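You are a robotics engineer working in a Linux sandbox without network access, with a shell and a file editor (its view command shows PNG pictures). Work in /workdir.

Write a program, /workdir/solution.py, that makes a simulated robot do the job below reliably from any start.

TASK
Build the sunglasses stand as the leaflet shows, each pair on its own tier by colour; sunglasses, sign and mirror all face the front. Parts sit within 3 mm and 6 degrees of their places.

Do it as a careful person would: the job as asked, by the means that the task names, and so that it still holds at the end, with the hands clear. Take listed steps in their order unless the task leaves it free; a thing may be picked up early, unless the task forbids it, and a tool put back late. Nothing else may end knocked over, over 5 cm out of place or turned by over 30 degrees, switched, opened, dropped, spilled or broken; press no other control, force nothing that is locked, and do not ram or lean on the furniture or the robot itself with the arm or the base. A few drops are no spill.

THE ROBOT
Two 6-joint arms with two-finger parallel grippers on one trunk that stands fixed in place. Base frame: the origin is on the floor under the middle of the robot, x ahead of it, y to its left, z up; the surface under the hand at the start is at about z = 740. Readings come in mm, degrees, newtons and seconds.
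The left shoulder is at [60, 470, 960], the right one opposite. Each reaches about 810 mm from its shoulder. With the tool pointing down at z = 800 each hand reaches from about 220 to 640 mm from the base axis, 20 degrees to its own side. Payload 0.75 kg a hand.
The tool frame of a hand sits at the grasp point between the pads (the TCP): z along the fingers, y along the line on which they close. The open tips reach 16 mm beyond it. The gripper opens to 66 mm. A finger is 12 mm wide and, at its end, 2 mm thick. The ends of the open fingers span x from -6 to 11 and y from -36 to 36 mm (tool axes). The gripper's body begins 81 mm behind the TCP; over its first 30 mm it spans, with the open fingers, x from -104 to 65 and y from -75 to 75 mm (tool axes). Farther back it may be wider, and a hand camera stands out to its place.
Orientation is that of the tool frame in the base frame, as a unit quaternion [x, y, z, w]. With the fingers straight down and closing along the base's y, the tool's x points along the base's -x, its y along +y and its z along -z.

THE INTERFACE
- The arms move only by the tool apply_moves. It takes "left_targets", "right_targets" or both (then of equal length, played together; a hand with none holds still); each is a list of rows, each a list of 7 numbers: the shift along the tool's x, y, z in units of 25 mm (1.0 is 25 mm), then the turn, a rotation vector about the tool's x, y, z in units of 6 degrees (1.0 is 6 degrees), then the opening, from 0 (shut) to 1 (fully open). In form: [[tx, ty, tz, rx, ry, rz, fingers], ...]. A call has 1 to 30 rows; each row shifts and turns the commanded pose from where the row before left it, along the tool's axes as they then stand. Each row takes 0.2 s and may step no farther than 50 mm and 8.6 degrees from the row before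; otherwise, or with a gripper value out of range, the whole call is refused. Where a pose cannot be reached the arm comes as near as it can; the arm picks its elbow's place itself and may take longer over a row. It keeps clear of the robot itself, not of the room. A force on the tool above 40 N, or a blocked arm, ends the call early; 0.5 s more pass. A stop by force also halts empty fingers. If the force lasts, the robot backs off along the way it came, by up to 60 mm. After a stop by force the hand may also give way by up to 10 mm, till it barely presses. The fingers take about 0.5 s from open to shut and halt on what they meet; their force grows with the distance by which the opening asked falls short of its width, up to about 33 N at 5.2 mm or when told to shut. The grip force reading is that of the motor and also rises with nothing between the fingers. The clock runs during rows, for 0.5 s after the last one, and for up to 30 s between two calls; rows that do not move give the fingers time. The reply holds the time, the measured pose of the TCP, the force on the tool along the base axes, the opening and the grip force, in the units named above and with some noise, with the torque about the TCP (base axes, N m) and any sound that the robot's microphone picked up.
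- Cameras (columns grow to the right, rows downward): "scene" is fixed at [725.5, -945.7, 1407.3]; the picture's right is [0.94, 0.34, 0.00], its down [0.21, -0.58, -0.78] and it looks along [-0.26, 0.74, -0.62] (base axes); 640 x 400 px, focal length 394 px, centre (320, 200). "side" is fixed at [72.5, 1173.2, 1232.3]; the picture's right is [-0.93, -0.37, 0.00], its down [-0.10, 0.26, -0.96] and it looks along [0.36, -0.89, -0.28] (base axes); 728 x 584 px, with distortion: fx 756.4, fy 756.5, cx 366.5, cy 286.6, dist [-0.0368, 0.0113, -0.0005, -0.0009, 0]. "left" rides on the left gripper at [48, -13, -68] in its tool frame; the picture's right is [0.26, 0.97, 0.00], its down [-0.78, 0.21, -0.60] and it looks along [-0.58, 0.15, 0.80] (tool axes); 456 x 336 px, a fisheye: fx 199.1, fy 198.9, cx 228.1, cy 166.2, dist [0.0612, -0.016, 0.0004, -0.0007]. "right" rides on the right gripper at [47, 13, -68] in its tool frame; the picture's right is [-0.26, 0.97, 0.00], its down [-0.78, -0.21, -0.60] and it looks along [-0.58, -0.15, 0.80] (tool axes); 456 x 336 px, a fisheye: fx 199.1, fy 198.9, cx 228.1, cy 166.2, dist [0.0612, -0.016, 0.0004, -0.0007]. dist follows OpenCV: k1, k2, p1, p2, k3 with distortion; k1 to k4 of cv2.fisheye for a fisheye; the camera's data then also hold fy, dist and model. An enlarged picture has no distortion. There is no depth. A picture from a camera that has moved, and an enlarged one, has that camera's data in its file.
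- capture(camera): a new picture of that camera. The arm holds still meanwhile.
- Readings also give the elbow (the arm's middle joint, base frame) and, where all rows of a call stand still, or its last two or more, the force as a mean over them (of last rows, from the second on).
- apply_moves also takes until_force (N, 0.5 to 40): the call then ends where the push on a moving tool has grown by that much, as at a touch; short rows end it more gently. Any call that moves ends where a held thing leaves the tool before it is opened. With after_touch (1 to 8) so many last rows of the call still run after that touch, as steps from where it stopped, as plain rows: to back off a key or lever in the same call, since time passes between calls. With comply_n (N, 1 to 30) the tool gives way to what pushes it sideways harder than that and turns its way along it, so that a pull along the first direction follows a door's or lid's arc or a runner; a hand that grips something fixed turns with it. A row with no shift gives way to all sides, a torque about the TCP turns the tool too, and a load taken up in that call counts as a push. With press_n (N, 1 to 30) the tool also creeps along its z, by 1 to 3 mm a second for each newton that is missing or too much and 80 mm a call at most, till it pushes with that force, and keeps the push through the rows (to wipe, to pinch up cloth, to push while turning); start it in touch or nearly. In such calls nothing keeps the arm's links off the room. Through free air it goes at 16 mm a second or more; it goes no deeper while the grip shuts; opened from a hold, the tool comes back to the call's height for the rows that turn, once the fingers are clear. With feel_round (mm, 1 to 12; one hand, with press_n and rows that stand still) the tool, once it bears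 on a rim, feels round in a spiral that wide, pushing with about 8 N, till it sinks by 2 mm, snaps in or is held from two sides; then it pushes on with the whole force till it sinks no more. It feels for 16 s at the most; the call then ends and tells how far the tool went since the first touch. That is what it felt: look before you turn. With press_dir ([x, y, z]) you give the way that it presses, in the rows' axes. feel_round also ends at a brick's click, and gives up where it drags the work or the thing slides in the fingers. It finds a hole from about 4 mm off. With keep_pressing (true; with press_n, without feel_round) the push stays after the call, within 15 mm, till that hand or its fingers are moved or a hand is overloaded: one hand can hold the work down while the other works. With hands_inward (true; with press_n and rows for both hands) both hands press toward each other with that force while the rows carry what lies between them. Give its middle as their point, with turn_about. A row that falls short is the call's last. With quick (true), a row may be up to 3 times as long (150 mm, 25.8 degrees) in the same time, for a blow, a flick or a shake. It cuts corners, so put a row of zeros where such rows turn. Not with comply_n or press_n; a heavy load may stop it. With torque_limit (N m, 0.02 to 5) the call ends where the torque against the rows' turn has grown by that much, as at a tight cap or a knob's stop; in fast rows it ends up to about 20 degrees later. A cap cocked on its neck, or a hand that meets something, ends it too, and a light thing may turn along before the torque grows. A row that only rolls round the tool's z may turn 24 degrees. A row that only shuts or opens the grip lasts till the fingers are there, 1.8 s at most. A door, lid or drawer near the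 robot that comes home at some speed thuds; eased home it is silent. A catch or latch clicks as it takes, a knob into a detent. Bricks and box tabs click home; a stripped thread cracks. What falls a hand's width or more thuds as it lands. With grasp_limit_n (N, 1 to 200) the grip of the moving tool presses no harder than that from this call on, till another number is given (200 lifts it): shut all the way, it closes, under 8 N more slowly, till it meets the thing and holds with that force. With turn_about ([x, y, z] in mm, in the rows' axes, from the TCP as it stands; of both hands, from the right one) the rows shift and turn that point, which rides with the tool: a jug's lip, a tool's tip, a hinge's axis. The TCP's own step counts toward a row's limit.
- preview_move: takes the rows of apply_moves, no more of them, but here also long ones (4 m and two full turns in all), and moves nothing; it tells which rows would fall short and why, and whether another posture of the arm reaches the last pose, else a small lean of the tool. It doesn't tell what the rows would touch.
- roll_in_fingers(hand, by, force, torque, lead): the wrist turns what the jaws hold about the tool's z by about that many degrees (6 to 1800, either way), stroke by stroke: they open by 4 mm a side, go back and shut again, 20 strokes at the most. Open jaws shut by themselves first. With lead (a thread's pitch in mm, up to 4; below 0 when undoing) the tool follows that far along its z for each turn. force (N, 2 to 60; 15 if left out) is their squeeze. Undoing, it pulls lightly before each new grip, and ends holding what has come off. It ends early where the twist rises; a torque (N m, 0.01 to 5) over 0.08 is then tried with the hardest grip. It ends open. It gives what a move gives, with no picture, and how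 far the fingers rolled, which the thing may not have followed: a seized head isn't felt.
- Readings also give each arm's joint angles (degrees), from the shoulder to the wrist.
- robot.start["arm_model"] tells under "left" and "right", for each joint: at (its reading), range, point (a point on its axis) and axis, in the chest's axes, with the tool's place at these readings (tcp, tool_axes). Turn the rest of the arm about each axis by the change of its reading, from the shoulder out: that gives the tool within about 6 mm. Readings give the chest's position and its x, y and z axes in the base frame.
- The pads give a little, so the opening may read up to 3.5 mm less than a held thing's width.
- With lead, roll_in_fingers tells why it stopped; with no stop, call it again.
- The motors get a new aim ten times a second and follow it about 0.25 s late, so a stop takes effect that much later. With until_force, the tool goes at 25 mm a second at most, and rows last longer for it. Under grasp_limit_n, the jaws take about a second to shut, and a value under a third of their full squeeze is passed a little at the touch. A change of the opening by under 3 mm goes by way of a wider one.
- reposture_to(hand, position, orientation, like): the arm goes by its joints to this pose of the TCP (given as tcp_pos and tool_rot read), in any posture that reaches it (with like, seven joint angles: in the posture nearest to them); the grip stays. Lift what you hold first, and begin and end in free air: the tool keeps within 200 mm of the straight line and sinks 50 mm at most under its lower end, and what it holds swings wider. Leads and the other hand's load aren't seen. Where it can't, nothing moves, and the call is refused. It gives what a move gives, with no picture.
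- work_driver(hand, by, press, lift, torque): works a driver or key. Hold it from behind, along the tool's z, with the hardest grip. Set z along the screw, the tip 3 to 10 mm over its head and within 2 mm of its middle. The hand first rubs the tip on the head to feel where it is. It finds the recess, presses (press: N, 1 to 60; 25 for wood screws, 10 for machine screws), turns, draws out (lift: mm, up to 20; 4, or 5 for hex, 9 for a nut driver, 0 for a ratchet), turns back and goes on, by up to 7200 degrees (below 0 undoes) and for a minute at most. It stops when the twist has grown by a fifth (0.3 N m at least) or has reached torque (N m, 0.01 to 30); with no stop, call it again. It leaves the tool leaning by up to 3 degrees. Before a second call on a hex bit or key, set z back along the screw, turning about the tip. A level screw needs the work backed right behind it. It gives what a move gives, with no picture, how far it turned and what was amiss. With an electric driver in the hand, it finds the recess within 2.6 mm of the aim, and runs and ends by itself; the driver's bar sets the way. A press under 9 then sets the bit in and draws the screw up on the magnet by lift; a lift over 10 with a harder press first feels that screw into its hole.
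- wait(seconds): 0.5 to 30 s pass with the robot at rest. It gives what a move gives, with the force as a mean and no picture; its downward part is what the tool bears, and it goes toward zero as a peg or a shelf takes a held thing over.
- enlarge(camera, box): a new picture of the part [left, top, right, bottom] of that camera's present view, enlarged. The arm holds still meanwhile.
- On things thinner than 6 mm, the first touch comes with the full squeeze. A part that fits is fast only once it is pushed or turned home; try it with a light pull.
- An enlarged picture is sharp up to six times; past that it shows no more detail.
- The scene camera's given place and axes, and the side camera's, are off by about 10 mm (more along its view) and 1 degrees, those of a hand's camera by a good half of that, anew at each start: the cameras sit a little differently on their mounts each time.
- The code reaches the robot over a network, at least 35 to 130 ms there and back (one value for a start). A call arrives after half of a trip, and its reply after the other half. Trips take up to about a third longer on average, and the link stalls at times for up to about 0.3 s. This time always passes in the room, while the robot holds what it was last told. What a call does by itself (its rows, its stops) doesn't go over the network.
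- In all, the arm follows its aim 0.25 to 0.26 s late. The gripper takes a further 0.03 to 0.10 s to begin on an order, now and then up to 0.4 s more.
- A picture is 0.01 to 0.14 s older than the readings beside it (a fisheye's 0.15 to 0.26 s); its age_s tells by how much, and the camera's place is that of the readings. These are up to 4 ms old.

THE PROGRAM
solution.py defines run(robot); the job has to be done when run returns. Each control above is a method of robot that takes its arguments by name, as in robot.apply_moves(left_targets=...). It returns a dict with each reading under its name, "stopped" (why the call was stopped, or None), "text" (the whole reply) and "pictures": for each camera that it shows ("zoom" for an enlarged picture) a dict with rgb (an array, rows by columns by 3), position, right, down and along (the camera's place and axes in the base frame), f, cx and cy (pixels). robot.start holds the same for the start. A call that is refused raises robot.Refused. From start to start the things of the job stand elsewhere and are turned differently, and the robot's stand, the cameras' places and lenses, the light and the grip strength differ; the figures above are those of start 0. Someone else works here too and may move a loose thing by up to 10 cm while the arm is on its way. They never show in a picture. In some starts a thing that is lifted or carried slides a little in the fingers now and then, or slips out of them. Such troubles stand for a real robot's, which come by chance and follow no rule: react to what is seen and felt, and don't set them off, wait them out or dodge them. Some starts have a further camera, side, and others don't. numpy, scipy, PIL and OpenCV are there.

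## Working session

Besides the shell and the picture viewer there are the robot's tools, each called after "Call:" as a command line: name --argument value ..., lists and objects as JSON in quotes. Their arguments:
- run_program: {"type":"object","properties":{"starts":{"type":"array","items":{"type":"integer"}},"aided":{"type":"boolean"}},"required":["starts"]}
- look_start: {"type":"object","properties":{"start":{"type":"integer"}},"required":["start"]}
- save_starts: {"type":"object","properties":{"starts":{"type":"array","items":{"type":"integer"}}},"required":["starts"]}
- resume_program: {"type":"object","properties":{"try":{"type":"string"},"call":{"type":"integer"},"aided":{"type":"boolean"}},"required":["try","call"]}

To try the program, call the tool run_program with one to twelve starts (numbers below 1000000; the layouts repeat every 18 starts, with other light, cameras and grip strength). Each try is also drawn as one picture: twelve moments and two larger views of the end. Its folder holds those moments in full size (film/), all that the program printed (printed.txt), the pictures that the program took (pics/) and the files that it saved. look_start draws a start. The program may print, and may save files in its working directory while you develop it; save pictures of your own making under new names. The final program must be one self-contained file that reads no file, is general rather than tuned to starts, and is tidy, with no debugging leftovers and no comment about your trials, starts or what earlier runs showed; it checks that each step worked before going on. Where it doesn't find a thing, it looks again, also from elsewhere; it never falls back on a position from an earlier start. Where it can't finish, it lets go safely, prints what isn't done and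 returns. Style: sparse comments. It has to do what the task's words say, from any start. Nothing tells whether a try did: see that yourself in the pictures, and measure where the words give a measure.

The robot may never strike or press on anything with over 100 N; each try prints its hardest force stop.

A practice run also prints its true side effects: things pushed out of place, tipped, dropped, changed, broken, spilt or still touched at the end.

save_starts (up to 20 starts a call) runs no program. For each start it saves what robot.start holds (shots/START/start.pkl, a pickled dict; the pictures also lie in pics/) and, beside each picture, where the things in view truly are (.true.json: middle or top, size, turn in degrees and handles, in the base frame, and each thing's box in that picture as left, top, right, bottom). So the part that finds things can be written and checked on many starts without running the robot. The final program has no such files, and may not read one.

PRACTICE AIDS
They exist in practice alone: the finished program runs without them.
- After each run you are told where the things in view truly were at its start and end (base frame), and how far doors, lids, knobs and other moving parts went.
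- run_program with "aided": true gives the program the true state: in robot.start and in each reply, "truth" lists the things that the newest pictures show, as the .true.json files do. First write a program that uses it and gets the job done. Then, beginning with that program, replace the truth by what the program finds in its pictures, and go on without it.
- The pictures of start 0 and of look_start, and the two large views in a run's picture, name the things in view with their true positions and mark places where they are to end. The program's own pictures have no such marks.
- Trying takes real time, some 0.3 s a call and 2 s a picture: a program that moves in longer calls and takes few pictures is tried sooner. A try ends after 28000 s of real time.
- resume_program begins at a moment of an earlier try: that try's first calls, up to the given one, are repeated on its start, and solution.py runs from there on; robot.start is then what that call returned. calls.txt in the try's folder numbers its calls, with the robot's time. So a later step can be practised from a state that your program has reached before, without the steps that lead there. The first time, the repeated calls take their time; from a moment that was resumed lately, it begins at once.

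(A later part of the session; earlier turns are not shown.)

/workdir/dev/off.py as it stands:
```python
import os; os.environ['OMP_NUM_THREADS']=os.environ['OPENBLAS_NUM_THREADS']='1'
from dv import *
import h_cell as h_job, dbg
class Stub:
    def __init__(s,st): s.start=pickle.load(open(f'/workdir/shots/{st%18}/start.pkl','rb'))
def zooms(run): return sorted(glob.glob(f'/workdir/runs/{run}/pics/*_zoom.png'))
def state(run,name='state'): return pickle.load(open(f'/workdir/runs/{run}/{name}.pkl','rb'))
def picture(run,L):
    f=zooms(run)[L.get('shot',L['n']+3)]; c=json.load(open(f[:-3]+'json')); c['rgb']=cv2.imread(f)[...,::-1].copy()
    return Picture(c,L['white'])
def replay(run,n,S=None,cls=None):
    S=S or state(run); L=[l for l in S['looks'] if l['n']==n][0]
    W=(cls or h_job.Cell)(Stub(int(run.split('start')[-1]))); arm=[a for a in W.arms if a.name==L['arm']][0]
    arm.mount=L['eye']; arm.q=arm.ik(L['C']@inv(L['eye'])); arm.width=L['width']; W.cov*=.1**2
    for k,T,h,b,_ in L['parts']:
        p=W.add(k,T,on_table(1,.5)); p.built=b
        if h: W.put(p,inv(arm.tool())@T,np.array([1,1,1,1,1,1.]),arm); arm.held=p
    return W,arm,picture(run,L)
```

```bash
cd /workdir && cat src/i_join.py src/j_job.py; cat dev/fake.py
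```

```text
from i_hands import *  #D

# ---------------------------------------------------------------- joining

PLAY = {"beam": (0.3, 0.3, 0.1, 0.15, 0.15, 1.3), "sign": (0.3, 0.3, 0.2, 1.5, 0.3, 0.3),
        "mirror": (0.3, 0.3, 0.2, 1.5, 0.3, 0.6), "sunglasses": (1, 1, 0.3, 0.4, 0.4, 0.8)}


def play_of(part):
    return np.array(PLAY.get(part.kind.split()[-1], (0.25, 0.25, 0.1, 0.2, 0.2, 0.9)))


def misfit(part):
    return twist(inv(part.parent.T @ part.place) @ part.where())


class Joiner(Hands):
    """Fits parts into the stand."""

    def __init__(self, robot):
        super().__init__(robot)
        self.stand = []

    def loosen(self):
        """After a touch each part of the stand may lie anywhere within its play."""
        offsets = [np.clip(misfit(part), -2 * play_of(part), 2 * play_of(part)) for part in self.stand[1:]]
        self.blur(self.stand[:1], on_table(0.7, 0.3))
        for part, offset in zip(self.stand[1:], offsets):
            kept = 1 if "sunglasses" in part.kind else 0.6
            self.tie(part, part.parent, part.place @ nudge(kept * offset), play_of(part))

    def squared(self, T, limit):
        """The pose T turned about its upright, by no more than the limit, to run with the plinth."""
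        turn = (heading((inv(T) @ self.stand[0].T)[:3, 0]) + 90) % 180 - 90
        return T @ flat(0, 0, 0, np.clip(turn, -limit, limit))

    def peek(self, arm, goal, height, parent):
        """The posture beside the goal from which the camera sees most of what is to take the held part."""
        points = app(parent.T, parent.shape.edges[:, :3])
        points = points[np.argsort(norm(points - goal[:3, 3] - 15 * Z, axis=1))[:200:2]]
        shifts = np.r_[[0 * X], 45 * spin(2, np.arange(0, 360, 45))[:, :, 0]] + height * Z
        T = goal @ pose(shifts) @ inv(arm.held.T)
        q, ease = reachable(arm, T)
        solids = np.r_[moved(arm.held.shape.screen, arm.held.T), fingers(arm.width, -60).screen]
        shows = [1 - hidden(app(inv(t @ arm.eye()), points), moved(solids, inv(arm.eye()))).mean() for t in T]
        free = (ease > 0) & (self.obstacles().clearance(arm, q, self.hand(arm)) > 12)
        return q[np.argmax(np.where(free, shows, 0) + 0.05 * (np.arange(len(q)) == 0))]

    def lower(self, arm, goal, heights):
        """Comes down over a pose without ever rising, as a joint that turns back first loses its way."""
        height = (arm.held.where() - goal)[2, 3]
        for i, step in enumerate([*heights, heights[-1], heights[-1]]):
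            miss = self.carry(arm, raised(goal, min(step, height - 0.7)))
            height = (arm.held.where() - goal)[2, 3]
            if i >= len(heights) - 1 and (norm(miss[:2]) < 0.9 or height < heights[-1] - 1.2):
                break

    def enter_slot(self, arm, goal, depth):
        """Dips one corner of a tab into its slot, slides it against two walls and rights it there."""
        half = TABS[arm.held.kind]

        def leaning(signs, x, y, z, pitch, roll):
            corner = np.r_[signs * half, -depth]
            R = spin(1, signs[0] * np.degrees(pitch / half[0] / 2)) @ spin(0, -signs[1] * roll)
            return goal @ pose(np.r_[signs * (half + [x, y]), z], R) @ pose(-corner)

        def ease(signs):
            q, ease = reachable(arm, leaning(signs, -4, -half[1], 0, 8, 20)[None] @ inv(arm.held.T))
            return min(ease[0], self.obstacles().clearance(arm, q, spheres(arm.width, arm))[0])

        signs = max(lattice((1, -1), (1, -1)), key=ease)
        self.lower(arm, leaning(signs, -4, -half[1], 0, 8, 20), (8, 3))
        for stage in ((-4, -half[1], -2.5, 8, 20), (-4, 1.5, -4, 8, 16), (-4, 1, -4.5, 8, 3), (2.5, 0.5, -5, 8, 0),
                      (1.5, 0, -8, 4, 0)):
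            self.carry(arm, leaning(signs, *stage), 0.1, 0)

    def enter_over(self, arm, goal, depth):
        self.lower(arm, goal, (depth + 5.5, depth + 3))
        self.carry(arm, raised(goal, max(depth - 5, 0)), 0.1, 0)

    def height_over(self, arm, parent, place, depth):
        """How high the held part truly stands over its place. A beam tips under it, which only a picture shows."""
        part = arm.held
        pic = arm.zoom(np.r_[app(parent.T @ place, lattice((-45, 45), (-25, 25), (0, 15))), [parent.T[:3, 3]]])
        self.age(arm)
        self.blur([part], IN_GRIP)
        self.track(arm, pic, part)
        held, fits = inv(arm.eye()) @ part.T, []
        for height, aside in ((0, 0.7), (depth, 2)):
            root = adjoint(place) * [aside, aside, 1.5, 2.5, 1.5, 1.5]
            fits.append(Fit(pic, parent.shape, held @ pose(-height * Z) @ inv(place), root @ root.T, self.screens(arm, parent)))
        dbg.log("  over", [(round(f.score, 2), f.n, f.n and (inv(f.T @ place) @ held)[:3, 3]) for f in fits])  #D
        best = max(fits, key=lambda fit: fit.score)
        return (inv(best.T @ place) @ held)[2, 3] if best.good else 0

    def go_in(self, arm, parent, place, depth, stray):
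        """One try at putting the held part in; tells whether it went home."""
        part = arm.held
        goal = self.squared(parent.T @ place, 0.4) @ pose(stray)
        (self.enter_slot if part.kind in TABS else self.enter_over)(arm, goal, depth)
        if (part.where() - goal)[2, 3] > max(depth - 2.5, 3):
            return False
        goal = self.squared(self.squared(parent.T, 1.5 * ("bar" in part.kind)) @ place, 1)
        for push in (1, 3, 5):
            if self.carry(arm, goal, 0.12, push)[2] < 2:
                break
        height = (part.where() - goal)[2, 3]
        if "bar" in part.kind:
            height = self.height_over(arm, parent, place, depth)
        dbg.log("  home %.1f" % height)  #D
        return height < 4

    def let_go(self, arm, depth):
        """Opens the hand and looks whether the part sits in its place; if not, grips it again."""
        part, g, score, tool = arm.held, arm.grip, arm.held.score, arm.tool()
        self.release(arm)
        part.built = True
        for rise in (28, 55):
            self.reach(arm, raised(tool, rise))
            self.loosen()
            self.blur([part], np.array([1, 1, 1, 1, 1, 1]))
            seen = part in self.watch(arm, part, part.parent, around=part.parent.T @ part.place)
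            miss = abs(misfit(part))
            dbg.log("  RESULT", part.kind, seen, "%.2f %.2f" % (part.score, score), misfit(part))  #D
            if seen and part.score > 0.72 * min(score, 0.6) and norm(miss[:2]) < 2.2 and miss[2] < 2 and miss[3:].max() < 4:
                self.reach(arm, raised(tool, HOVER + 5))
                return True
        part.built = False
        if not seen or miss[3:].max() > 8:
            self.put(part, raised(part.parent.T @ part.place, depth / 2), np.array([2, 2, 3, 2, 2, 2]))
        self.reach(arm, raised(part.T @ GRIPS[part.kind].poses[g], 8))
        self.close_on(part, arm, g)
        return False

    def insert(self, arm, parent, place, depth):
        """Fits the held part at its place in the parent's frame."""
        part = arm.held
        part.parent, part.place = parent, place
        for attempt in range(8):
            self.loosen()
            if attempt % 2 == 0:
                self.travel(arm, self.peek(arm, parent.T @ place, depth + 28, parent))
                if parent not in self.check_held(arm, parent, around=parent.T @ place):
                    raise Trouble("the %s does not show" % parent.kind)
                self.carry(arm, raised(parent.T @ place, depth + 20), 0.5)
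            self.carry(arm, raised(parent.T @ place, depth + 10))
            self.check_held(arm, parent, around=parent.T @ place)
            dbg.checkpoint(self, "enter")  #D
            stray = (attempt > 2) * spin(2, 150 * attempt)[:, 0]
            home = self.go_in(arm, parent, place, depth, stray)
            dbg.log("  try", attempt, home)  #D
            if home and self.let_go(arm, depth):
                self.stand.append(part)
                return
            self.carry(arm, raised(part.where(), depth + 18 - misfit(part)[2]), 0.3)
        raise Trouble("the %s does not go in" % part.kind)
from i_join import *  #D

# ---------------------------------------------------------------- the job

RESTAGE, HANDOVER = 50, 110


def stand_at(T):
    poses = [T]
    for _, parent, place, _ in STEPS[1:]:
        poses.append(poses[parent] @ pose(place))
    return [(SHAPES[step[0]], T) for step, T in zip(STEPS, poses)]


def turns(kind):
    return np.array([np.eye(4), HALF_TURN][:2 if SHAPES[kind].period == 180 else 1])


def track_between(start, end):
    n = 2 + int(norm((end - start)[:3, 3]) / 25)
    return pose(np.linspace(start[:3, 3], end[:3, 3], n), start[:3, :3])


def detours(kind, placing):
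    """What it costs each arm to get on from each grip: by setting the part down, and by passing it over."""
    grips = GRIPS[kind]
    parked = np.where(grips.upright, (placing + grips.costs).min() + RESTAGE, np.inf)
    passed = np.full_like(placing, np.inf)
    for _ in range(2):
        taken = np.minimum(np.minimum(placing, parked), passed) + np.where(grips.skews, np.inf, grips.costs)
        passed = np.array([np.where(grips.shareable, costs, np.inf).min(1) for costs in taken[::-1]]) + HANDOVER
    return parked, passed


class Job(Joiner):
    def __init__(self, robot):
        super().__init__(robot)
        self.site = self.track_to_site = None

    def loose(self, kind=None):
        return [p for p in self.parts if not p.built and p.kind in PINCHES and kind in (None, p.kind)]

    def fixtures(self, more=()):
        return Obstacles([(p.shape, p.T) for p in self.parts if p.kind in ("holder", "leaflet")] + [*more])

    def placing(self, kind, goal, obstacles, depth):
        """What each grip of each arm costs at the goal."""
        grips = GRIPS[kind]
        costs = [self.costs(kind, T, obstacles, depth + 30, grips.firm) for T in goal @ turns(kind)]
        return np.min(costs, 0) - grips.costs

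    def in_the_way(self, site):
        """The things that stand on the plinth's way to the site, or too near it."""
        plinth = self.the("plinth")

        def gap(part):
            local = app(inv(track_between(plinth.T, site)), app(part.T, part.shape.edges[::6, :3]))
            gaps = norm(np.maximum(abs(local[..., :2]) - [60, 86], 0), axis=-1)
            return min(gaps[1:].min() - 10, (gaps[-1] - np.where(local[-1, :, 2] > 40, 35, 0)).min())
        staying = norm((site - plinth.T)[:3, 3]) < 1
        return [part for part in self.parts if part is not plinth and gap(part) < (-9 if staying else 0)]

    def choose_site(self):
        """Where the stand is easiest to build. The plinth is too heavy to lift, so it keeps its heading."""
        here, fixtures, taking = self.the("plinth").T, self.fixtures(), {}
        for kind, grips in GRIPS.items():
            costs = [self.costs(kind, part.T, fixtures, only=grips.firm) - grips.costs for part in self.loose(kind)]
            taking[kind] = np.minimum(costs, HANDOVER if kind in SLOTS else RESTAGE).mean(0) + grips.costs
        sites = [here] + [pose((x, y, TABLE), here[:3, :3]) for x, y in lattice(range(330, 520, 30), range(-170, 200, 30))]
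        efforts = [sum(30 if part.kind in PINCHES and part.kind not in SLOTS else np.inf for part in self.in_the_way(site))
                   + 40 * (site is not here) + 0.1 * norm((site - here)[:3, 3]) for site in sites]
        best, chosen = np.inf, None
        for i in np.argsort(efforts):
            cost, stand = efforts[i], stand_at(sites[i])
            if app(sites[i], SHAPES["plinth"].corners)[:, 0].min() < 245 and i:
                continue
            for n in (18, 1, 3, 13, 4, 14, 5, 15, 17, 2, 16):
                if cost < best:
                    kind, _, _, depth = STEPS[n]
                    cost += (self.placing(kind, stand[n][1], self.fixtures(stand[:n]), depth) + taking[kind]).min()
            if cost < best:
                best, chosen = cost, sites[i]
        dbg.log("SITE", chosen is not None and chosen[:2, 3], heading(here[:3, 0]), best)  #D
        if chosen is None:
            raise Trouble("there is no place where the arms can build the stand")
        return chosen

    def park(self, arm, onward=None):
        """Sets the held part down on a free spot, off the site, from which it can be taken on its onward way."""
        part, grips, plinth = arm.held, GRIPS[arm.held.kind], self.the("plinth")
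        onward = np.tile(np.where(grips.firm, 0, np.inf), (2, 1)) if onward is None else onward
        track = [(plinth.shape, T) for T in track_between(plinth.T, self.site)] if plinth else []
        now, later = self.obstacles(), self.obstacles(more=stand_at(self.site) + track)
        spots = pose(RNG.uniform((290, -700, TABLE), (680, 500, TABLE), (6000, 3)), spin(2, RNG.uniform(0, 360, 6000)))
        spots = spots[reachable(arm, spots @ inv(part.T))[1] > 6]
        ahead = np.where(grips.upright, onward + grips.costs + 20 * (1 + grips.poses[:, 2, 2]), np.inf)
        ahead = np.min([np.where(reachable(self.arms[a], spots @ grips.poses[g])[1] > 8, ahead[a, g], np.inf)
                        for a in (0, 1) for g in np.argsort(ahead[a])[:12]], 0)
        outline = app(spots, part.shape.edges[::len(part.shape.edges) // 40, :3])
        room = np.where(outline[..., 0].min(1) > 255, later.distance(outline, table=False), 0)
        bound = 0.02 * norm((spots - part.where())[:, :2, 3], axis=1) + np.where(room > 14, 0.8 * (50 - room), np.inf)
        best, chosen = np.inf, None
        for n, i in enumerate(np.argsort(bound + ahead)[:200]):
            cost = bound[i] + access(arm, (spots[i] @ inv(part.T))[None], np.array([arm.wide]), now, HOVER)[0]
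            if cost < best and (n < 15 or chosen is None):
                cost += (self.costs(part.kind, spots[i], later, only=np.isfinite(onward).any(0)) + onward).min()
                best, chosen = (cost, spots[i]) if cost < best else (best, chosen)
        if chosen is None:
            raise Trouble("there is no room to set the %s down" % part.kind)
        dbg.log("PARK", part.kind, chosen[:2, 3], round(best))  #D
        self.set_down(arm, chosen)

    def holding(self):
        return next((arm for arm in self.arms if arm.held), None)

    def take(self, parts, onward):
        """Picks up the one of these parts that costs least, with what each grip costs afterwards."""
        costs = np.array([self.costs(part.kind, part.T, self.obstacles(part)) + onward for part in parts])
        if np.isinf(costs.min()):
            raise Trouble("the %s is out of reach" % parts[0].kind)
        i, a, g = np.unravel_index(costs.argmin(), costs.shape)
        self.pick(parts[i], self.arms[a], g)

    def bring(self, kind, goal, depth):
        """Gets a part of this kind into a hand so that it can go to the goal; tells the arm and the part's turn."""
        grips = GRIPS[kind]
        placing = self.placing(kind, goal, self.obstacles(), depth)
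        parked, passed = detours(kind, placing)
        onward = np.minimum(np.minimum(placing, parked), passed)
        for _ in range(8):
            arm = self.holding()
            if not arm:
                self.take(self.loose(kind), onward)
                continue
            if arm.held.kind != kind:
                self.park(arm)
                continue
            a, g = self.arms.index(arm), arm.grip
            T = goal @ turns(kind) @ inv(arm.held.T)
            direct = access(arm, T, np.full(len(T), arm.wide), self.obstacles(), depth + 30, -3)
            if grips.firm[g] and direct.min() < min(parked[g], passed[a, g], 1000) + 20:
                return arm, turns(kind)[direct.argmin()]
            if parked[g] < passed[a, g]:
                self.park(arm, placing)
            else:
                self.hand_over(arm, onward[1 - a] + grips.costs)
        raise Trouble("no way to bring the %s" % kind)

    def turn_holder(self):
        """Where the sign or the mirror is out of reach, the holder is turned and drawn in a little by the sign."""
        sign, holder, grips = self.the("sign"), self.the("holder"), GRIPS["sign"]
        others, apart = self.obstacles(sign), self.obstacles(*map(self.the, ("holder", *SLOTS)))

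        def price(move):
            around = self.obstacles(*self.loose(), holder, more=[(SHAPES["holder"], move @ holder.T)])
            return sum(self.costs(kind, move @ self.the(kind).T, around, only=GRIPS[kind].firm).min() for kind in SLOTS)
        if price(np.eye(4)) < 75:
            return
        options, arm = [], min(self.arms, key=lambda arm: norm(arm.shoulder - sign.T[:3, 3]))
        for skew, far, turn in lattice((0, -10, 10, -20, 20), (0, 15, 30), (0, -45, 45)):
            turned = about(sign.T[:3, 3], skew)
            move = pose(far * spin(2, heading(arm.shoulder - sign.T[:3, 3]) + turn)[:, 0]) @ turned
            cost = sum(access(arm, T @ sign.T @ grips.poses, grips.openings + 0.5 * abs(skew), others, HOVER)
                       for T in (turned, move)) + np.where(grips.firm, 0, np.inf)
            room = apart.distance(app(move @ holder.T, holder.shape.edges[:, :3]), table=False)
            options.append((price(move) + 0.3 * (cost.min() + far + abs(skew)) + 5 * max(5 - room, 0), cost.argmin(), move, skew))
        cost, g, move, skew = min(options, key=lambda option: option[0])
        dbg.log("HOLDER", price(np.eye(4)), cost, skew, (move @ holder.T - holder.T)[:2, 3])  #D
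        if cost < price(np.eye(4)):
            self.drag(sign, arm, g, move @ sign.T, skew)

    def lay_plinth(self):
        plinth = self.the("plinth")
        for _ in range(4):
            self.site = self.choose_site()
            while self.holding() or self.in_the_way(self.site):
                if not self.holding():
                    part = min(self.in_the_way(self.site), key=lambda p: self.costs(p.kind, p.T, self.obstacles(p)).min())
                    self.take([part], np.where(GRIPS[part.kind].upright, 0, np.inf))
                self.park(self.holding())
            if norm((self.site - plinth.T)[:3, 3]) < 10:
                break
            track = track_between(plinth.T, self.site)
            costs = np.maximum.accumulate([self.costs("plinth", T, self.obstacles(plinth)) for T in track])
            costs = costs[1:] + 20 * np.arange(len(track) - 1)[::-1, None, None]
            if not np.isfinite(costs.min()):
                raise Trouble("the plinth cannot be moved")
            i, a, g = np.unravel_index(costs.argmin(), costs.shape)
            self.drag(plinth, self.arms[a], g, track[i + 1])
        plinth.built, self.site = True, plinth.T
        self.stand.append(plinth)

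    def add_part(self, kind, parent, place, depth):
        dbg.checkpoint(self, kind)  #D
        parent, plinth = self.stand[parent], self.stand[0]
        place = next(turn for turn in (np.eye(4), HALF_TURN) if (parent.T @ turn)[:3, 0] @ plinth.T[:3, 0] > 0) @ pose(place)
        arm, turn = self.bring(kind, parent.T @ place, depth)
        self.insert(arm, parent, place @ turn, depth)

    def recover(self):
        """After a mishap: finds out what the hands hold, lifts them clear and looks for what is missing."""
        for arm in self.arms:
            if arm.held:
                arm.jaws(0)
            if arm.held and arm.width < 1.5:
                self.forget(arm.held)
                arm.held = None
            if self.obstacles().clearance(arm, arm.q[None], self.hand(arm))[0] < 25:
                self.reach(arm, raised(arm.tool(), 40))
        self.find_missing()

    def build(self):
        dbg.checkpoint(self, "start")  #D
        for _ in range(8):
            try:
                if not self.stand:
                    self.turn_holder()
                    self.lay_plinth()
                for step in STEPS[len(self.stand):]:
                    self.add_part(*step)
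                self.travel(self.arms[0], self.arms[0].home)
                return
            except Trouble as trouble:
                dbg.log("TROUBLE", trouble)  #D
                print(trouble)
                self.recover()
                if any(self.missing(kind) for kind in PINCHES):
                    raise


def run(robot):
    robot = dbg.Counted(robot)  #D
    job = Job(robot)
    try:
        job.survey()
        dbg.save(job, "survey")  #D
        job.build()
    except Trouble as trouble:
        print("Not done:", trouble)
    finally:  #D
        dbg.save(job)  #D
from off import *
import j_job as J, e_arm, traceback
e_arm.FRICTION[:]=0; e_arm.GIVE[:]=0; e_arm.DRAG[:]=0; e_arm.Arm.anchor=lambda s:None
NAME={'stand plinth':'plinth','tier beam':'beam','stand post':'post'}
class Robot(Stub):
    def __init__(s,st):
        super().__init__(st); s.T={n:pose(s.start[n+'_tcp_pos'],Rotation.from_quat(s.start[n+'_tool_rot']).as_matrix()) for n in('left','right')}; s.t=0; s.grab=0
    def apply_moves(s,left_targets=None,right_targets=None,**o):
        n='left' if left_targets else 'right'; rows=left_targets or right_targets; s.t+=.2*len(rows)+.7
        for r in rows: s.T[n]=s.T[n]@nudge(np.array(r[:6])*[25,25,25,6,6,6])
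        return {n+'_tcp_pos':s.T[n][:3,3],n+'_tool_rot':Rotation.from_matrix(s.T[n][:3,:3]).as_quat(),n+'_grip_width':r[6]*66 or s.grab,n+'_force':[0,0,0],'stopped':None,'text':''}
class Fake(J.Job):
    def look(s,arm,points,*first): arm.robot.t+=1.5; return list(first)
    def close_on(s,part,arm,g,*a):
        arm.robot.grab=J.GRIPS[part.kind].widths[g]-1; s.n+=1; G=J.GRIPS[part.kind].poses[g]; part.score=.6; s.note.append('%s%s%d%s'%(dbg.short(part.kind)[:2],arm.name[0].upper(),round(np.degrees(np.arctan2(G[2,0],-G[2,2]))),'s'*int(J.GRIPS[part.kind].skews[g]!=0))); return super().close_on(part,arm,g,*a)
    def set_down(s,*a): s.note[-1]='('+s.note[-1]+')'; return super().set_down(*a)
    def hand_over(s,*a): s.note.append('PASS'); return super().hand_over(*a)
    def height_over(s,*a): return 0
    def recover(s): raise
EXTRA=pickle.load(open('/workdir/dev/extra.pkl','rb')) if os.path.exists('/workdir/dev/extra.pkl') else {}
def make(st):
    W=Fake(Robot(st)); W.n=0; W.note=[]
    for t in truth(st):
        k=NAME.get(t['name'],t['name'])
        if 'sungl' in k: k={762:'yellow',761:'teal',763:'pink'}[round(t['centre'][2])]+' sunglasses'
        W.add(k,flat(*t['centre'][:2],TABLE,t['yaw']),on_table(1,1))
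    for k,T in EXTRA[st%18].items(): W.add(k,T,on_table(1,1))
    return W
if __name__=='__main__':
    v=len(sys.argv)>2
    if not v: dbg.log=lambda *a:None
    for st in eval(sys.argv[1]):
        if st%18 not in EXTRA: continue
        W=make(st); t=time.time(); err=''
        try: W.build() if hasattr(W,'build') else (W.lay_plinth(),[W.add_part(*s) for s in STEPS[1:]])
        except Trouble as e: err='TROUBLE '+str(e)
        print(st,'cpu %.0f robot %.0f picks %d'%(time.time()-t,W.arms[0].robot.t,W.n),W.site is not None and W.site[:2,3].round(),err,' '.join(W.note),flush=True)
```

```bash
cd /workdir && cat dev/use.sh dev/lg.sh dev/res.py src/dbg.py dev/off.py; dev/use.sh j_job; cat solution.py
```

```text
#!/bin/bash
# use.sh module [run call]
sed -i "s/^from .* import run/from $1 import run/" /workdir/solution.py; [ -n "$2" ] && echo "$2 $3" > /workdir/dev/res.txt; true
#!/bin/bash
# lg.sh run from_pattern nlines [width]
grep -v -e '  found' -e '  tried' /workdir/runs/$1/log.txt | sed -n "/$2/,\$p" | cut -c1-${4:-150} | head -${3:-60}
from j_job import *
import json
def run(robot):
    r,c=open('/workdir/dev/res.txt').read().split()
    job=dbg.restore(robot,r,int(c))
    try: job.build()
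    except Trouble as t: print('Not done:',t)
    finally: dbg.save(job)
import pickle, time, os, numpy as np, cv2
ON = os.path.basename(os.path.dirname(os.getcwd())) == 'runs'
N = [0]; SHOT = [0]; MOVES = []; LOOKS = []; T0 = time.time()
def log(*a):
    if ON:
        with open('log.txt', 'a') as f: print('%4d' % (time.time() - T0), *a, file=f)
    else: print(*a)
np.set_printoptions(precision=1, suppress=True, linewidth=170)
def overlay(W, arm, pic, parts, name):
    import d_vision as D
    im = pic.rgb.copy()
    for p, col in parts:
        tr = D.Trace(pic, p.shape, W.predict(arm, p)[0], W.screens(arm, p), 3, 400)
        for u, v in tr.uv: cv2.circle(im, (int(round(u * 8)), int(round(v * 8))), 4, col, -1, cv2.LINE_AA, 3)
    os.makedirs('o', exist_ok=True); cv2.imwrite('o/%s.jpg' % name, im[..., ::-1], [cv2.IMWRITE_JPEG_QUALITY, 90])
def short(k): return k.replace(' sunglasses', '').replace('temple bar', 'tbar').replace('grooved bar', 'gbar')
def looked(W, arm, pic, fits):
    if not ON: return
    N[0] += 1
    log('L%d' % N[0], arm.name[0], ' '.join('%s%s[%.2f %.2f %.2f n%d s%.1f]' % ('' if f.good else '!', short(p.kind), f.score, f.weakest, f.fill, f.n, f.strain) for p, f in fits.items()))
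    overlay(W, arm, pic, [(p, (0, 255, 0) if f.good else (255, 0, 0)) for p, f in fits.items()], '%03d' % N[0])
    LOOKS.append(dict(n=N[0], shot=SHOT[0] - 1, arm=arm.name, f=pic.f, c=pic.c, white=pic.white, C=arm.camera(), eye=arm.eye(), width=arm.width, q=arm.q, parts=[(p.kind, p.where(), bool(p.hand), p.built, (fits[p].score, fits[p].n) if p in fits else (0, 0)) for p in W.parts]))
def found(W, arm, pic, parts):
    if not ON: return
    log('  found', ' '.join('%s%s %.2f' % (short(p.kind), p.T[:2, 3].round(), p.score) for p in parts))
    log('  tried', ' '.join('%s%s[%.2f %.2f %.2f]' % (short(k), T[:2, 3].round(), f.score, f.weakest, f.fill) for f, k, T in W.tried if f.score > .25))
    if parts: overlay(W, arm, pic, [(p, (0, 255, 255) if p in parts else (0, 255, 0)) for p in W.parts if p.hand in (None, arm)], '%03d' % N[0])
def moved(arm, start, sent, path):
    MOVES.append(dict(arm=arm.name, start=start, sent=sent, path=np.array(path), cmd=arm.command, q=arm.q, force=arm.force, tau=arm.weight(arm.q), look=N[0]))
def save(W, name='state'):
    if not ON: return
    pickle.dump(dict(parts=[(p.kind, p.T, p.built) for p in W.parts], cal=[a.cal for a in W.arms], moves=MOVES, looks=LOOKS), open(name + '.pkl', 'wb'))

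CALLS = [0]
class Counted:
    def __init__(s, r): s.r = r; s.start = r.start; s.Refused = r.Refused
    def __getattr__(s, n):
        f = getattr(s.r, n)
        def g(**k):
            CALLS[0] += 1; out = f(**k)
            if out.get('stopped') or k.get('press_n'): log('  REPLY', out['stopped'], '|', ' '.join(l for l in out['text'].split('\n') if not l.startswith(('left_', 'right_', 'chest', 'time')))[:330])
            return out
        return g
def checkpoint(job, label=''):
    if not ON: return
    robot = job.arms[0].robot; shapes = [p.shape for p in job.parts]
    for a in job.arms: a.robot = None
    for p in job.parts: p.shape = None
    os.makedirs('ck', exist_ok=True); pickle.dump(job, open('ck/%d.pkl' % CALLS[0], 'wb'))
    for a in job.arms: a.robot = robot
    for p, s in zip(job.parts, shapes): p.shape = s
    log('CHECKPOINT', CALLS[0], label)
def restore(robot, run, call):
    import c_parts
    job = pickle.load(open('/workdir/runs/%s/ck/%d.pkl' % (run, call), 'rb')); CALLS[0] = call
    for a in job.arms: a.robot = Counted(robot) if robot else None
    for p in job.parts: p.shape = c_parts.SHAPES[p.kind]
    return job
import os; os.environ['OMP_NUM_THREADS']=os.environ['OPENBLAS_NUM_THREADS']='1'
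from dv import *
import h_cell as h_job, dbg
class Stub:
    def __init__(s,st): s.start=pickle.load(open(f'/workdir/shots/{st%18}/start.pkl','rb'))
def zooms(run): return sorted(glob.glob(f'/workdir/runs/{run}/pics/*_zoom.png'))
def state(run,name='state'): return pickle.load(open(f'/workdir/runs/{run}/{name}.pkl','rb'))
def picture(run,L):
    f=zooms(run)[L.get('shot',L['n']+3)]; c=json.load(open(f[:-3]+'json')); c['rgb']=cv2.imread(f)[...,::-1].copy()
    return Picture(c,L['white'])
def replay(run,n,S=None,cls=None):
    S=S or state(run); L=[l for l in S['looks'] if l['n']==n][0]
    W=(cls or h_job.Cell)(Stub(int(run.split('start')[-1]))); arm=[a for a in W.arms if a.name==L['arm']][0]
    arm.mount=L['eye']; arm.q=arm.ik(L['C']@inv(L['eye'])); arm.width=L['width']; W.cov*=.1**2
    for k,T,h,b,_ in L['parts']:
        p=W.add(k,T,on_table(1,.5)); p.built=b
        if h: W.put(p,inv(arm.tool())@T,np.array([1,1,1,1,1,1.]),arm); arm.held=p
    return W,arm,picture(run,L)
import os, sys
os.environ['OMP_NUM_THREADS']=os.environ['OPENBLAS_NUM_THREADS']='1'
sys.path[:0]=['/workdir/src','/workdir/dev']
from j_job import run
```

View /workdir/start0/pics/000_scene.png

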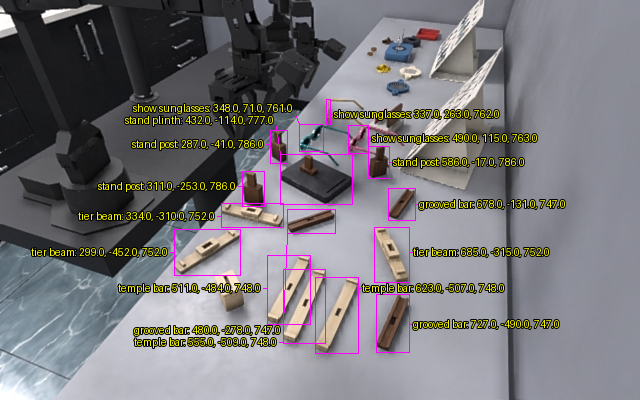

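Call:
run_program --starts '[72,74,76,81]'

```text
start 72: the program ran to its end; ended at 894 s after 604 calls; force stops 0; side effects: cs post2 is still touched; picture: runs/021_start72/film.png
truly, at the start (base frame, mm): stand plinth middle [432.0, -114.0, 777.0], turned 70.0 degrees; tier beam middle [685.0, -315.0, 752.0], turned -149.0 degrees; grooved bar middle [727.0, -490.0, 747.0], turned -98.0 degrees; temple bar middle [511.0, -484.0, 748.0], turned -90.0 degrees; show sunglasses middle [337.0, 263.0, 762.0], turned -73.0 degrees; stand post middle [311.0, -253.0, 786.0], turned 85.0 degrees; tier beam middle [334.0, -310.0, 752.0], turned -89.0 degrees; grooved bar middle [480.0, -278.0, 747.0], turned 46.0 degrees; temple bar middle [555.0, -509.0, 748.0], turned 90.0 degrees; show sunglasses middle [348.0, 71.0, 761.0], turned -99.0 degrees; stand post middle [287.0, -41.0, 786.0], turned -117.0 degrees; tier beam middle [299.0, -452.0, 752.0], turned 156.0 degrees; grooved bar middle [678.0, -131.0, 747.0], turned 77.0 degrees; temple bar middle [623.0, -507.0, 748.0], turned -94.0 degrees; show sunglasses middle [490.0, 115.0, 763.0], turned -97.0 degrees; stand post middle [586.0, -17.0, 786.0], turned 136.0 degrees
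truly, at the end (base frame, mm): stand plinth middle [357.0, -18.0, 777.0], turned 68.0 degrees; tier beam middle [333.0, -8.0, 944.0], turned -112.0 degrees; grooved bar middle [393.0, -33.0, 951.0], turned -112.0 degrees; temple bar middle [273.0, 17.0, 952.0], turned -112.0 degrees; show sunglasses middle [392.0, -32.0, 820.0], turned 69.0 degrees; stand post middle [332.0, -8.0, 846.0], turned -112.0 degrees; tier beam middle [333.0, -8.0, 866.0], turned 67.0 degrees; grooved bar middle [393.0, -33.0, 795.0], turned -112.0 degrees; temple bar middle [273.0, 17.0, 874.0], turned -112.0 degrees; show sunglasses middle [392.0, -33.0, 897.0], turned 68.0 degrees; stand post middle [333.0, -8.0, 924.0], turned -112.0 degrees; tier beam middle [333.0, -9.0, 788.0], turned 68.0 degrees; grooved bar middle [393.0, -33.0, 873.0], turned -112.0 degrees; temple bar middle [273.0, 16.0, 796.0], turned 68.0 degrees; show sunglasses middle [393.0, -32.0, 977.0], turned 68.0 degrees; stand post middle [334.0, -8.0, 1043.0], turned 67.0 degrees
the plinth is not where it was
the post does not show
the post does not show
the post does not show
the post does not show
the post does not show
the post does not show
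the post does not show

start 74: the program ran to its end; ended at 92 s after 57 calls; force stops 0; side effects: none; picture: runs/021_start74/film.png
truly, at the start (base frame, mm): stand plinth middle [575.0, 31.0, 777.0], turned -87.0 degrees; tier beam middle [355.0, -136.0, 752.0], turned -88.0 degrees; grooved bar middle [422.0, -77.0, 747.0], turned 8.0 degrees; temple bar middle [424.0, -443.0, 748.0], turned 143.0 degrees; show sunglasses middle [351.0, 404.0, 762.0], turned -92.0 degrees; stand post middle [343.0, -11.0, 786.0], turned -112.0 degrees; tier beam middle [458.0, -213.0, 752.0], turned -88.0 degrees; grooved bar middle [681.0, -124.0, 747.0], turned 33.0 degrees; temple bar middle [549.0, -373.0, 748.0], turned -99.0 degrees; show sunglasses middle [377.0, 244.0, 761.0], turned -110.0 degrees; stand post middle [576.0, -183.0, 786.0], turned 165.0 degrees; tier beam middle [345.0, -270.0, 752.0], turned -86.0 degrees; grooved bar middle [710.0, -245.0, 747.0], turned -112.0 degrees; temple bar middle [715.0, -427.0, 748.0], turned -38.0 degrees; show sunglasses middle [521.0, 191.0, 763.0], turned -65.0 degrees; stand post middle [516.0, -126.0, 786.0], turned 3.0 degrees
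truly, at the end (base frame, mm): stand plinth middle [575.0, 31.0, 777.0], turned -87.0 degrees; tier beam middle [355.0, -136.0, 752.0], turned -88.0 degrees; grooved bar middle [422.0, -77.0, 747.0], turned 8.0 degrees; temple bar middle [424.0, -443.0, 748.0], turned 143.0 degrees; show sunglasses middle [351.0, 404.0, 762.0], turned -92.0 degrees; stand post middle [466.0, -348.0, 786.0], turned 74.0 degrees; tier beam middle [458.0, -213.0, 752.0], turned -88.0 degrees; grooved bar middle [681.0, -124.0, 747.0], turned 33.0 degrees; temple bar middle [549.0, -373.0, 748.0], turned -99.0 degrees; show sunglasses middle [377.0, 244.0, 761.0], turned -110.0 degrees; stand post middle [576.0, -183.0, 786.0], turned 165.0 degrees; tier beam middle [345.0, -270.0, 752.0], turned -86.0 degrees; grooved bar middle [710.0, -245.0, 747.0], turned -112.0 degrees; temple bar middle [715.0, -427.0, 748.0], turned -38.0 degrees; show sunglasses middle [521.0, 191.0, 763.0], turned -65.0 degrees; stand post middle [516.0, -126.0, 786.0], turned 3.0 degrees
the plinth cannot be moved
the plinth cannot be moved
the plinth cannot be moved
the plinth cannot be moved
the plinth cannot be moved
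the plinth cannot be moved
the plinth cannot be moved
the plinth cannot be moved

start 76: the program ran to its end; ended at 743 s after 494 calls; force stops 0; side effects: cs rear2 is still touched; picture: runs/021_start76/film.png
truly, at the start (base frame, mm): stand plinth middle [375.0, -9.0, 777.0], turned 8.0 degrees; tier beam middle [387.0, -160.0, 752.0], turned -88.0 degrees; grooved bar middle [640.0, -299.0, 747.0], turned -172.0 degrees; temple bar middle [478.0, -367.0, 748.0], turned -96.0 degrees; show sunglasses middle [334.0, 369.0, 762.0], turned -70.0 degrees; stand post middle [643.0, -19.0, 786.0], turned -37.0 degrees; tier beam middle [361.0, -215.0, 752.0], turned -92.0 degrees; grooved bar middle [562.0, -137.0, 747.0], turned -100.0 degrees; temple bar middle [539.0, -361.0, 748.0], turned -93.0 degrees; show sunglasses middle [263.0, 210.0, 761.0], turned -91.0 degrees; stand post middle [499.0, -14.0, 786.0], turned 167.0 degrees; tier beam middle [357.0, -282.0, 752.0], turned -105.0 degrees; grooved bar middle [678.0, -448.0, 747.0], turned -144.0 degrees; temple bar middle [668.0, -163.0, 748.0], turned 75.0 degrees; show sunglasses middle [442.0, 168.0, 763.0], turned -62.0 degrees; stand post middle [302.0, -363.0, 786.0], turned -68.0 degrees
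truly, at the end (base frame, mm): stand plinth middle [318.0, 17.0, 777.0], turned 7.0 degrees; tier beam middle [315.0, 43.0, 866.0], turned -172.0 degrees; grooved bar middle [640.0, -299.0, 747.0], turned -172.0 degrees; temple bar middle [305.0, 108.0, 796.0], turned 8.0 degrees; show sunglasses middle [322.0, -20.0, 820.0], turned 8.0 degrees; stand post middle [643.0, -19.0, 786.0], turned -37.0 degrees; tier beam middle [315.0, 43.0, 944.0], turned -172.0 degrees; grooved bar middle [323.0, -21.0, 795.0], turned 8.0 degrees; temple bar middle [306.0, 108.0, 874.0], turned 8.0 degrees; show sunglasses middle [326.0, -19.0, 897.0], turned 7.0 degrees; stand post middle [315.0, 44.0, 924.0], turned -173.0 degrees; tier beam middle [314.0, 43.0, 788.0], turned 8.0 degrees; grooved bar middle [323.0, -21.0, 873.0], turned -173.0 degrees; temple bar middle [294.0, 137.0, 1174.0], turned -6.0 degrees; show sunglasses middle [442.0, 168.0, 763.0], turned -62.0 degrees; stand post middle [314.0, 43.0, 846.0], turned -173.0 degrees
17: joint 5 at its end (1 is at the shoulder); short by 5.0 mm and 0.0 degrees)']
STOP None ['left hand out of reach, approached as far as the arm can: row 1 (row 1: joint 5 at its end (1 is at the shoulder); short by 4.0 mm and 0.0 degrees)']
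STOP None ['left hand out of reach, approached as far as the arm can: row 16 (row 16: joint 5 at its end (1 is at the shoulder); short by 7.0 mm and 0.0 degrees)']
STOP None ['left hand out of reach, approached as far as the arm can: row 1 (row 1: joint 5 at its end (1 is at the shoulder); short by 5.0 mm and 0.0 degrees)']
STOP None ['left hand out of reach, approached as far as the arm can: row 19 (row 19: joint 5 at its end (1 is at the shoulder); short by 8.0 mm and 0.0 degrees)']
STOP None ['left hand out of reach, approached as far as the arm can: row 1 (row 1: joint 5 at its end (1 is at the shoulder); short by 5.0 mm and 0.0 degrees)']
STOP None ['left hand out of reach, approached as far as the arm can: row 28 (row 28: joint 5 at its end (1 is at the shoulder); short by 5.0 mm and 0.0 degrees)']
STOP None ['left hand out of reach, approached as far as the arm can: row 2 (row 2: joint 5 at its end (1 is at the shoulder); short by 6.0 mm and 0.0 degrees)']
STOP None ['left hand out of reach, approached as far as the arm can: row 2 (row 2: joint 5 at its end (1 is at the shoulder); short by 6.0 mm and 0.0 degrees)']
STOP None ['left hand out of reach, approached as far as the arm can: row 5 (row 5: joint 5 at its end (1 is at the shoulder); short by 18.0 mm and 3.0 degrees)']
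the beam does not show
STOP None ['left hand out of reach, approached as far as the arm can: row 4 (row 4: joint 5 at its end (1 is at the shoulder); short by 32.0 mm and 4.0 degrees)']
the beam does not show
STOP None ['left hand out of reach, approached as far as the arm can: row 1 (row 1: joint 5 at its end (1 is at the shoulder); short by 32.0 mm and 5.0 degrees)']
the beam does not show
STOP None ['left hand out of reach, approached as far as the arm can: row 1 (row 1: joint 5 at its end (1 is at the shoulder); short by 29.0 mm and 6.0 degrees)']
the beam does not show
STOP None ['left hand out of reach, approached as far as the arm can: row 1 (row 1: joint 5 at its end (1 is at the shoulder); short by 26.0 mm and 6.0 degrees)']
the beam does not show
STOP None ['left hand out of reach, approached as far as the arm can: row 1 (row 1: joint 5 at its end (1 is at the shoulder); short by 17.0 mm and 5.0 degrees)']
the beam does not show

start 81: the program ran to its end; ended at 849 s after 633 calls; force stops 0; side effects: cs yellow is still touched; picture: runs/021_start81/film.png
truly, at the start (base frame, mm): stand plinth middle [577.0, 121.0, 777.0], turned -5.0 degrees; tier beam middle [353.0, -58.0, 752.0], turned -92.0 degrees; grooved bar middle [432.0, 80.0, 747.0], turned 1.0 degrees; temple bar middle [433.0, -279.0, 748.0], turned 123.0 degrees; show sunglasses middle [298.0, 454.0, 762.0], turned -87.0 degrees; stand post middle [404.0, 168.0, 786.0], turned -15.0 degrees; tier beam middle [366.0, -119.0, 752.0], turned -93.0 degrees; grooved bar middle [535.0, -68.0, 747.0], turned -57.0 degrees; temple bar middle [538.0, -395.0, 748.0], turned -2.0 degrees; show sunglasses middle [289.0, 288.0, 761.0], turned -101.0 degrees; stand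 post middle [607.0, 331.0, 786.0], turned 134.0 degrees; tier beam middle [362.0, -171.0, 752.0], turned -90.0 degrees; grooved bar middle [619.0, -71.0, 747.0], turned 90.0 degrees; temple bar middle [698.0, -133.0, 748.0], turned -114.0 degrees; show sunglasses middle [444.0, 289.0, 763.0], turned -89.0 degrees; stand post middle [318.0, 22.0, 786.0], turned -161.0 degrees
truly, at the end (base frame, mm): stand plinth middle [582.0, 119.0, 777.0], turned -4.0 degrees; tier beam middle [584.0, 145.0, 788.0], turned -2.0 degrees; grooved bar middle [581.0, 80.0, 795.0], turned -1.0 degrees; temple bar middle [587.0, 210.0, 796.0], turned -3.0 degrees; show sunglasses middle [586.0, 78.0, 874.0], turned -1.0 degrees; stand post middle [404.0, 168.0, 786.0], turned -15.0 degrees; tier beam middle [366.0, -132.0, 752.0], turned -91.0 degrees; grooved bar middle [535.0, -68.0, 747.0], turned -57.0 degrees; temple bar middle [538.0, -395.0, 748.0], turned -2.0 degrees; show sunglasses middle [289.0, 288.0, 761.0], turned -101.0 degrees; stand post middle [607.0, 331.0, 786.0], turned 134.0 degrees; tier beam middle [362.0, -171.0, 752.0], turned -90.0 degrees; grooved bar middle [619.0, -71.0, 747.0], turned 90.0 degrees; temple bar middle [698.0, -133.0, 748.0], turned -114.0 degrees; show sunglasses middle [444.0, 289.0, 763.0], turned -89.0 degrees; stand post middle [318.0, 22.0, 786.0], turned -161.0 degrees
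STOP stopped in row 8 (left hand): the held thing left the tool; the commanded pose is now the measured one []
the left arm was stopped on its way
STOP None ['left hand out of reach, approached as far as the arm can: row 16 (row 16: joint 4 at its end (1 is at the shoulder); short by 30.0 mm and 5.0 degrees)']
the fingers missed the beam
the temple bar does not go in
the temple bar does not go in
the temple bar does not go in
the yellow sunglasses does not go in
the yellow sunglasses does not go in
the yellow sunglasses does not go in
```

```bash
cd /workdir; grep -E 'GRASP|RESULT|try |TROUBLE|SITE|PARK|PASS|forget|REPLY|HOLDER' runs/021_start72/log.txt | cut -c1-130 | head -80
```

```text
  75 SITE [360.  10.] 70.160503566965 433.82522254284265
  75 GRASP post right 60 [289.5 -41.7 740. ] tilt 0.0 skew 0 at [ 0.  0. 40.]
  88 PARK post [ 419.9 -400.6] 12
 102 GRASP teal sunglasses left 44 [350.6  71.2 740.1] tilt 0.0 skew 0 at [ 0.  0. 29.]
 118 PARK teal sunglasses [359.4 428.2] 11
 137 GRASP plinth right 6 [ 436.1 -115.2  740. ] tilt 0.0 skew 0 at [ 0.  8. 30.]
 143   forget plinth [ 436.1 -115.2  740. ]
 143 TROUBLE the plinth is not where it was
 152 SITE [360. -20.] 69.60712684613884 355.4746221637165
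 152 GRASP plinth right 19 [398.3 -58.7 740. ] tilt 0.0 skew 0 at [ 0.  8. 30.]
 176 SITE [359.7 -19.9] 67.99680700859223 315.1938018284261
 176 GRASP sign left 23 [529.4 281.5 758. ] tilt 27.0 skew 0 at [ 0.  0. 19.]
 224   try 0 True
 229   RESULT sign True 0.65 0.62 [-0.4 -0.2  0.7 -0.1  0.7 -0.1]
 229 GRASP beam right 53 [ 302.8 -455.4  740. ] tilt 9.0 skew 0 at [0.  0.  7.5]
 257   try 0 True
 259   RESULT beam True 0.57 0.60 [ 0.3 -0.2 -1.2  0.2  0.6  0.1]
 260 GRASP temple bar right 40 [ 629.3 -509.5  740. ] tilt -0.0 skew 0 at [0.  0.  7.5]
 286   try 0 False
 295   try 1 True
 299   RESULT temple bar True 0.69 0.66 [ 0.  -0.5  0.  -1.6 -0.4  0.1]
 300 GRASP grooved bar right 42 [ 484.7 -279.7  739.9] tilt 0.0 skew 0 at [0. 0. 9.]
 330   try 0 True
 332   RESULT grooved bar True 0.70 0.65 [-0.5  0.6  0.4 -0.9  0.2  0.1]
 334 GRASP yellow sunglasses left 17 [339.  264.7 740. ] tilt 18.0 skew 0 at [ 0.   0.  29.5]
 374   try 0 True
 378   RESULT yellow sunglasses True 0.50 0.49 [ 1.2  1.5  0.3  0.4 -1.3  0.9]
 379 GRASP post right 20 [ 314.7 -254.8  740.1] tilt 0.0 skew 0 at [ 0.  0. 40.]
 404   try 0 False
 414   try 1 True
 418   RESULT post True 0.63 0.61 [-0.5  0.7  1.  -0.3 -0.1 -0.1]
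 420 GRASP beam right 52 [ 337.7 -312.2  739.9] tilt 0.0 skew 0 at [0.  0.  7.5]
 450   try 0 True
 452   RESULT beam True 0.50 0.57 [-0.6 -1.   2.  -1.5  0.6 -0.1]
 454 GRASP temple bar right 40 [ 561.5 -512.   740.1] tilt -0.0 skew 0 at [0.  0.  7.5]
 486   try 0 True
 490   RESULT temple bar True 0.57 0.59 [-1.1  0.4  2.1 -0.7  1.   0.2]
 492   RESULT temple bar True 0.61 0.59 [-0.9  0.2  2.4 -0.5  0.9  0.4]
 513   try 1 False
 532   try 2 False
 544   try 3 True
 548   RESULT temple bar True 0.61 0.64 [-0.2 -0.   0.5 -1.2 -0.5  0.8]
 550 GRASP grooved bar right 140 [ 683.1 -131.9  740. ] tilt 45.0 skew -20 at [-0.  0.  9.]
 564 PARK grooved bar [ 537.6 -172.3] 32
 575 GRASP grooved bar right 122 [ 535.8 -172.1  740. ] tilt 0.0 skew 0 at [0. 0. 9.]
 600   try 0 True
 603   RESULT grooved bar True 0.63 0.63 [ 0.1 -0.3  0.7  0.8  0.3  0.4]
 604 GRASP teal sunglasses left 18 [359.1 426.3 740. ] tilt 27.0 skew 0 at [ 0.  0. 29.]
 638   try 0 True
 642   RESULT teal sunglasses True 0.48 0.53 [-0.4  1.2  0.9  0.1 -1.1  0. ]
 644 GRASP post right 20 [ 420.8 -401.7  740.1] tilt 0.0 skew 0 at [ 0.  0. 40.]
 676   try 0 False
 688   try 1 True
 692   RESULT post True 0.58 0.59 [-0.1  0.5  1.7 -0.1  0.7  0.2]
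 693 GRASP beam right 82 [ 690.4 -316.6  739.9] tilt 27.0 skew 0 at [ 0.   0.  19.5]
 724   try 0 False
 741   try 1 True
 745   RESULT beam True 0.55 0.53 [-0.4 -1.  -0.1 -1.1  0.8  0.1]
 746 GRASP temple bar right 117 [ 516.3 -487.2  740. ] tilt 0.0 skew 0 at [0.  0.  7.5]
 779   try 0 True
 784   RESULT temple bar True 0.59 0.65 [-0.3  1.  -1.1  2.   0.1 -0.9]
 785 GRASP grooved bar right 57 [ 733.4 -491.9  740. ] tilt 36.0 skew -44 at [0. 0. 9.]
 800 PARK grooved bar [ 645.9 -498.5] 31
 819 GRASP grooved bar right 43 [ 646.5 -495.9  740. ] tilt 9.0 skew 0 at [0. 0. 9.]
 855   try 0 True
 859   RESULT grooved bar True 0.58 0.47 [ 0.4 -0.5  0.4 -1.1  0.2 -0.2]
 861 GRASP pink sunglasses left 15 [498.4 114.7 740.1] tilt 0.0 skew 0 at [ 0.  0. 31.]
 878 PARK pink sunglasses [440.9 189.8] 20
 894 GRASP pink sunglasses left 20 [441.  188.7 740. ] tilt 45.0 skew 0 at [ 0.  0. 31.]
 923   try 0 True
 927   RESULT pink sunglasses True 0.46 0.46 [ 1.   0.4  0.4  0.2 -1.1  0.3]
 928 GRASP post right 24 [590.6 -17.4 739.9] tilt 36.0 skew 0 at [ 0.  0. 40.]
 953 TROUBLE the post does not show
 957 TROUBLE the post does not show
 961 TROUBLE the post does not show
 965 TROUBLE the post does not show
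 969 TROUBLE the post does not show
 973 TROUBLE the post does not show
 977 TROUBLE the post does not show
```

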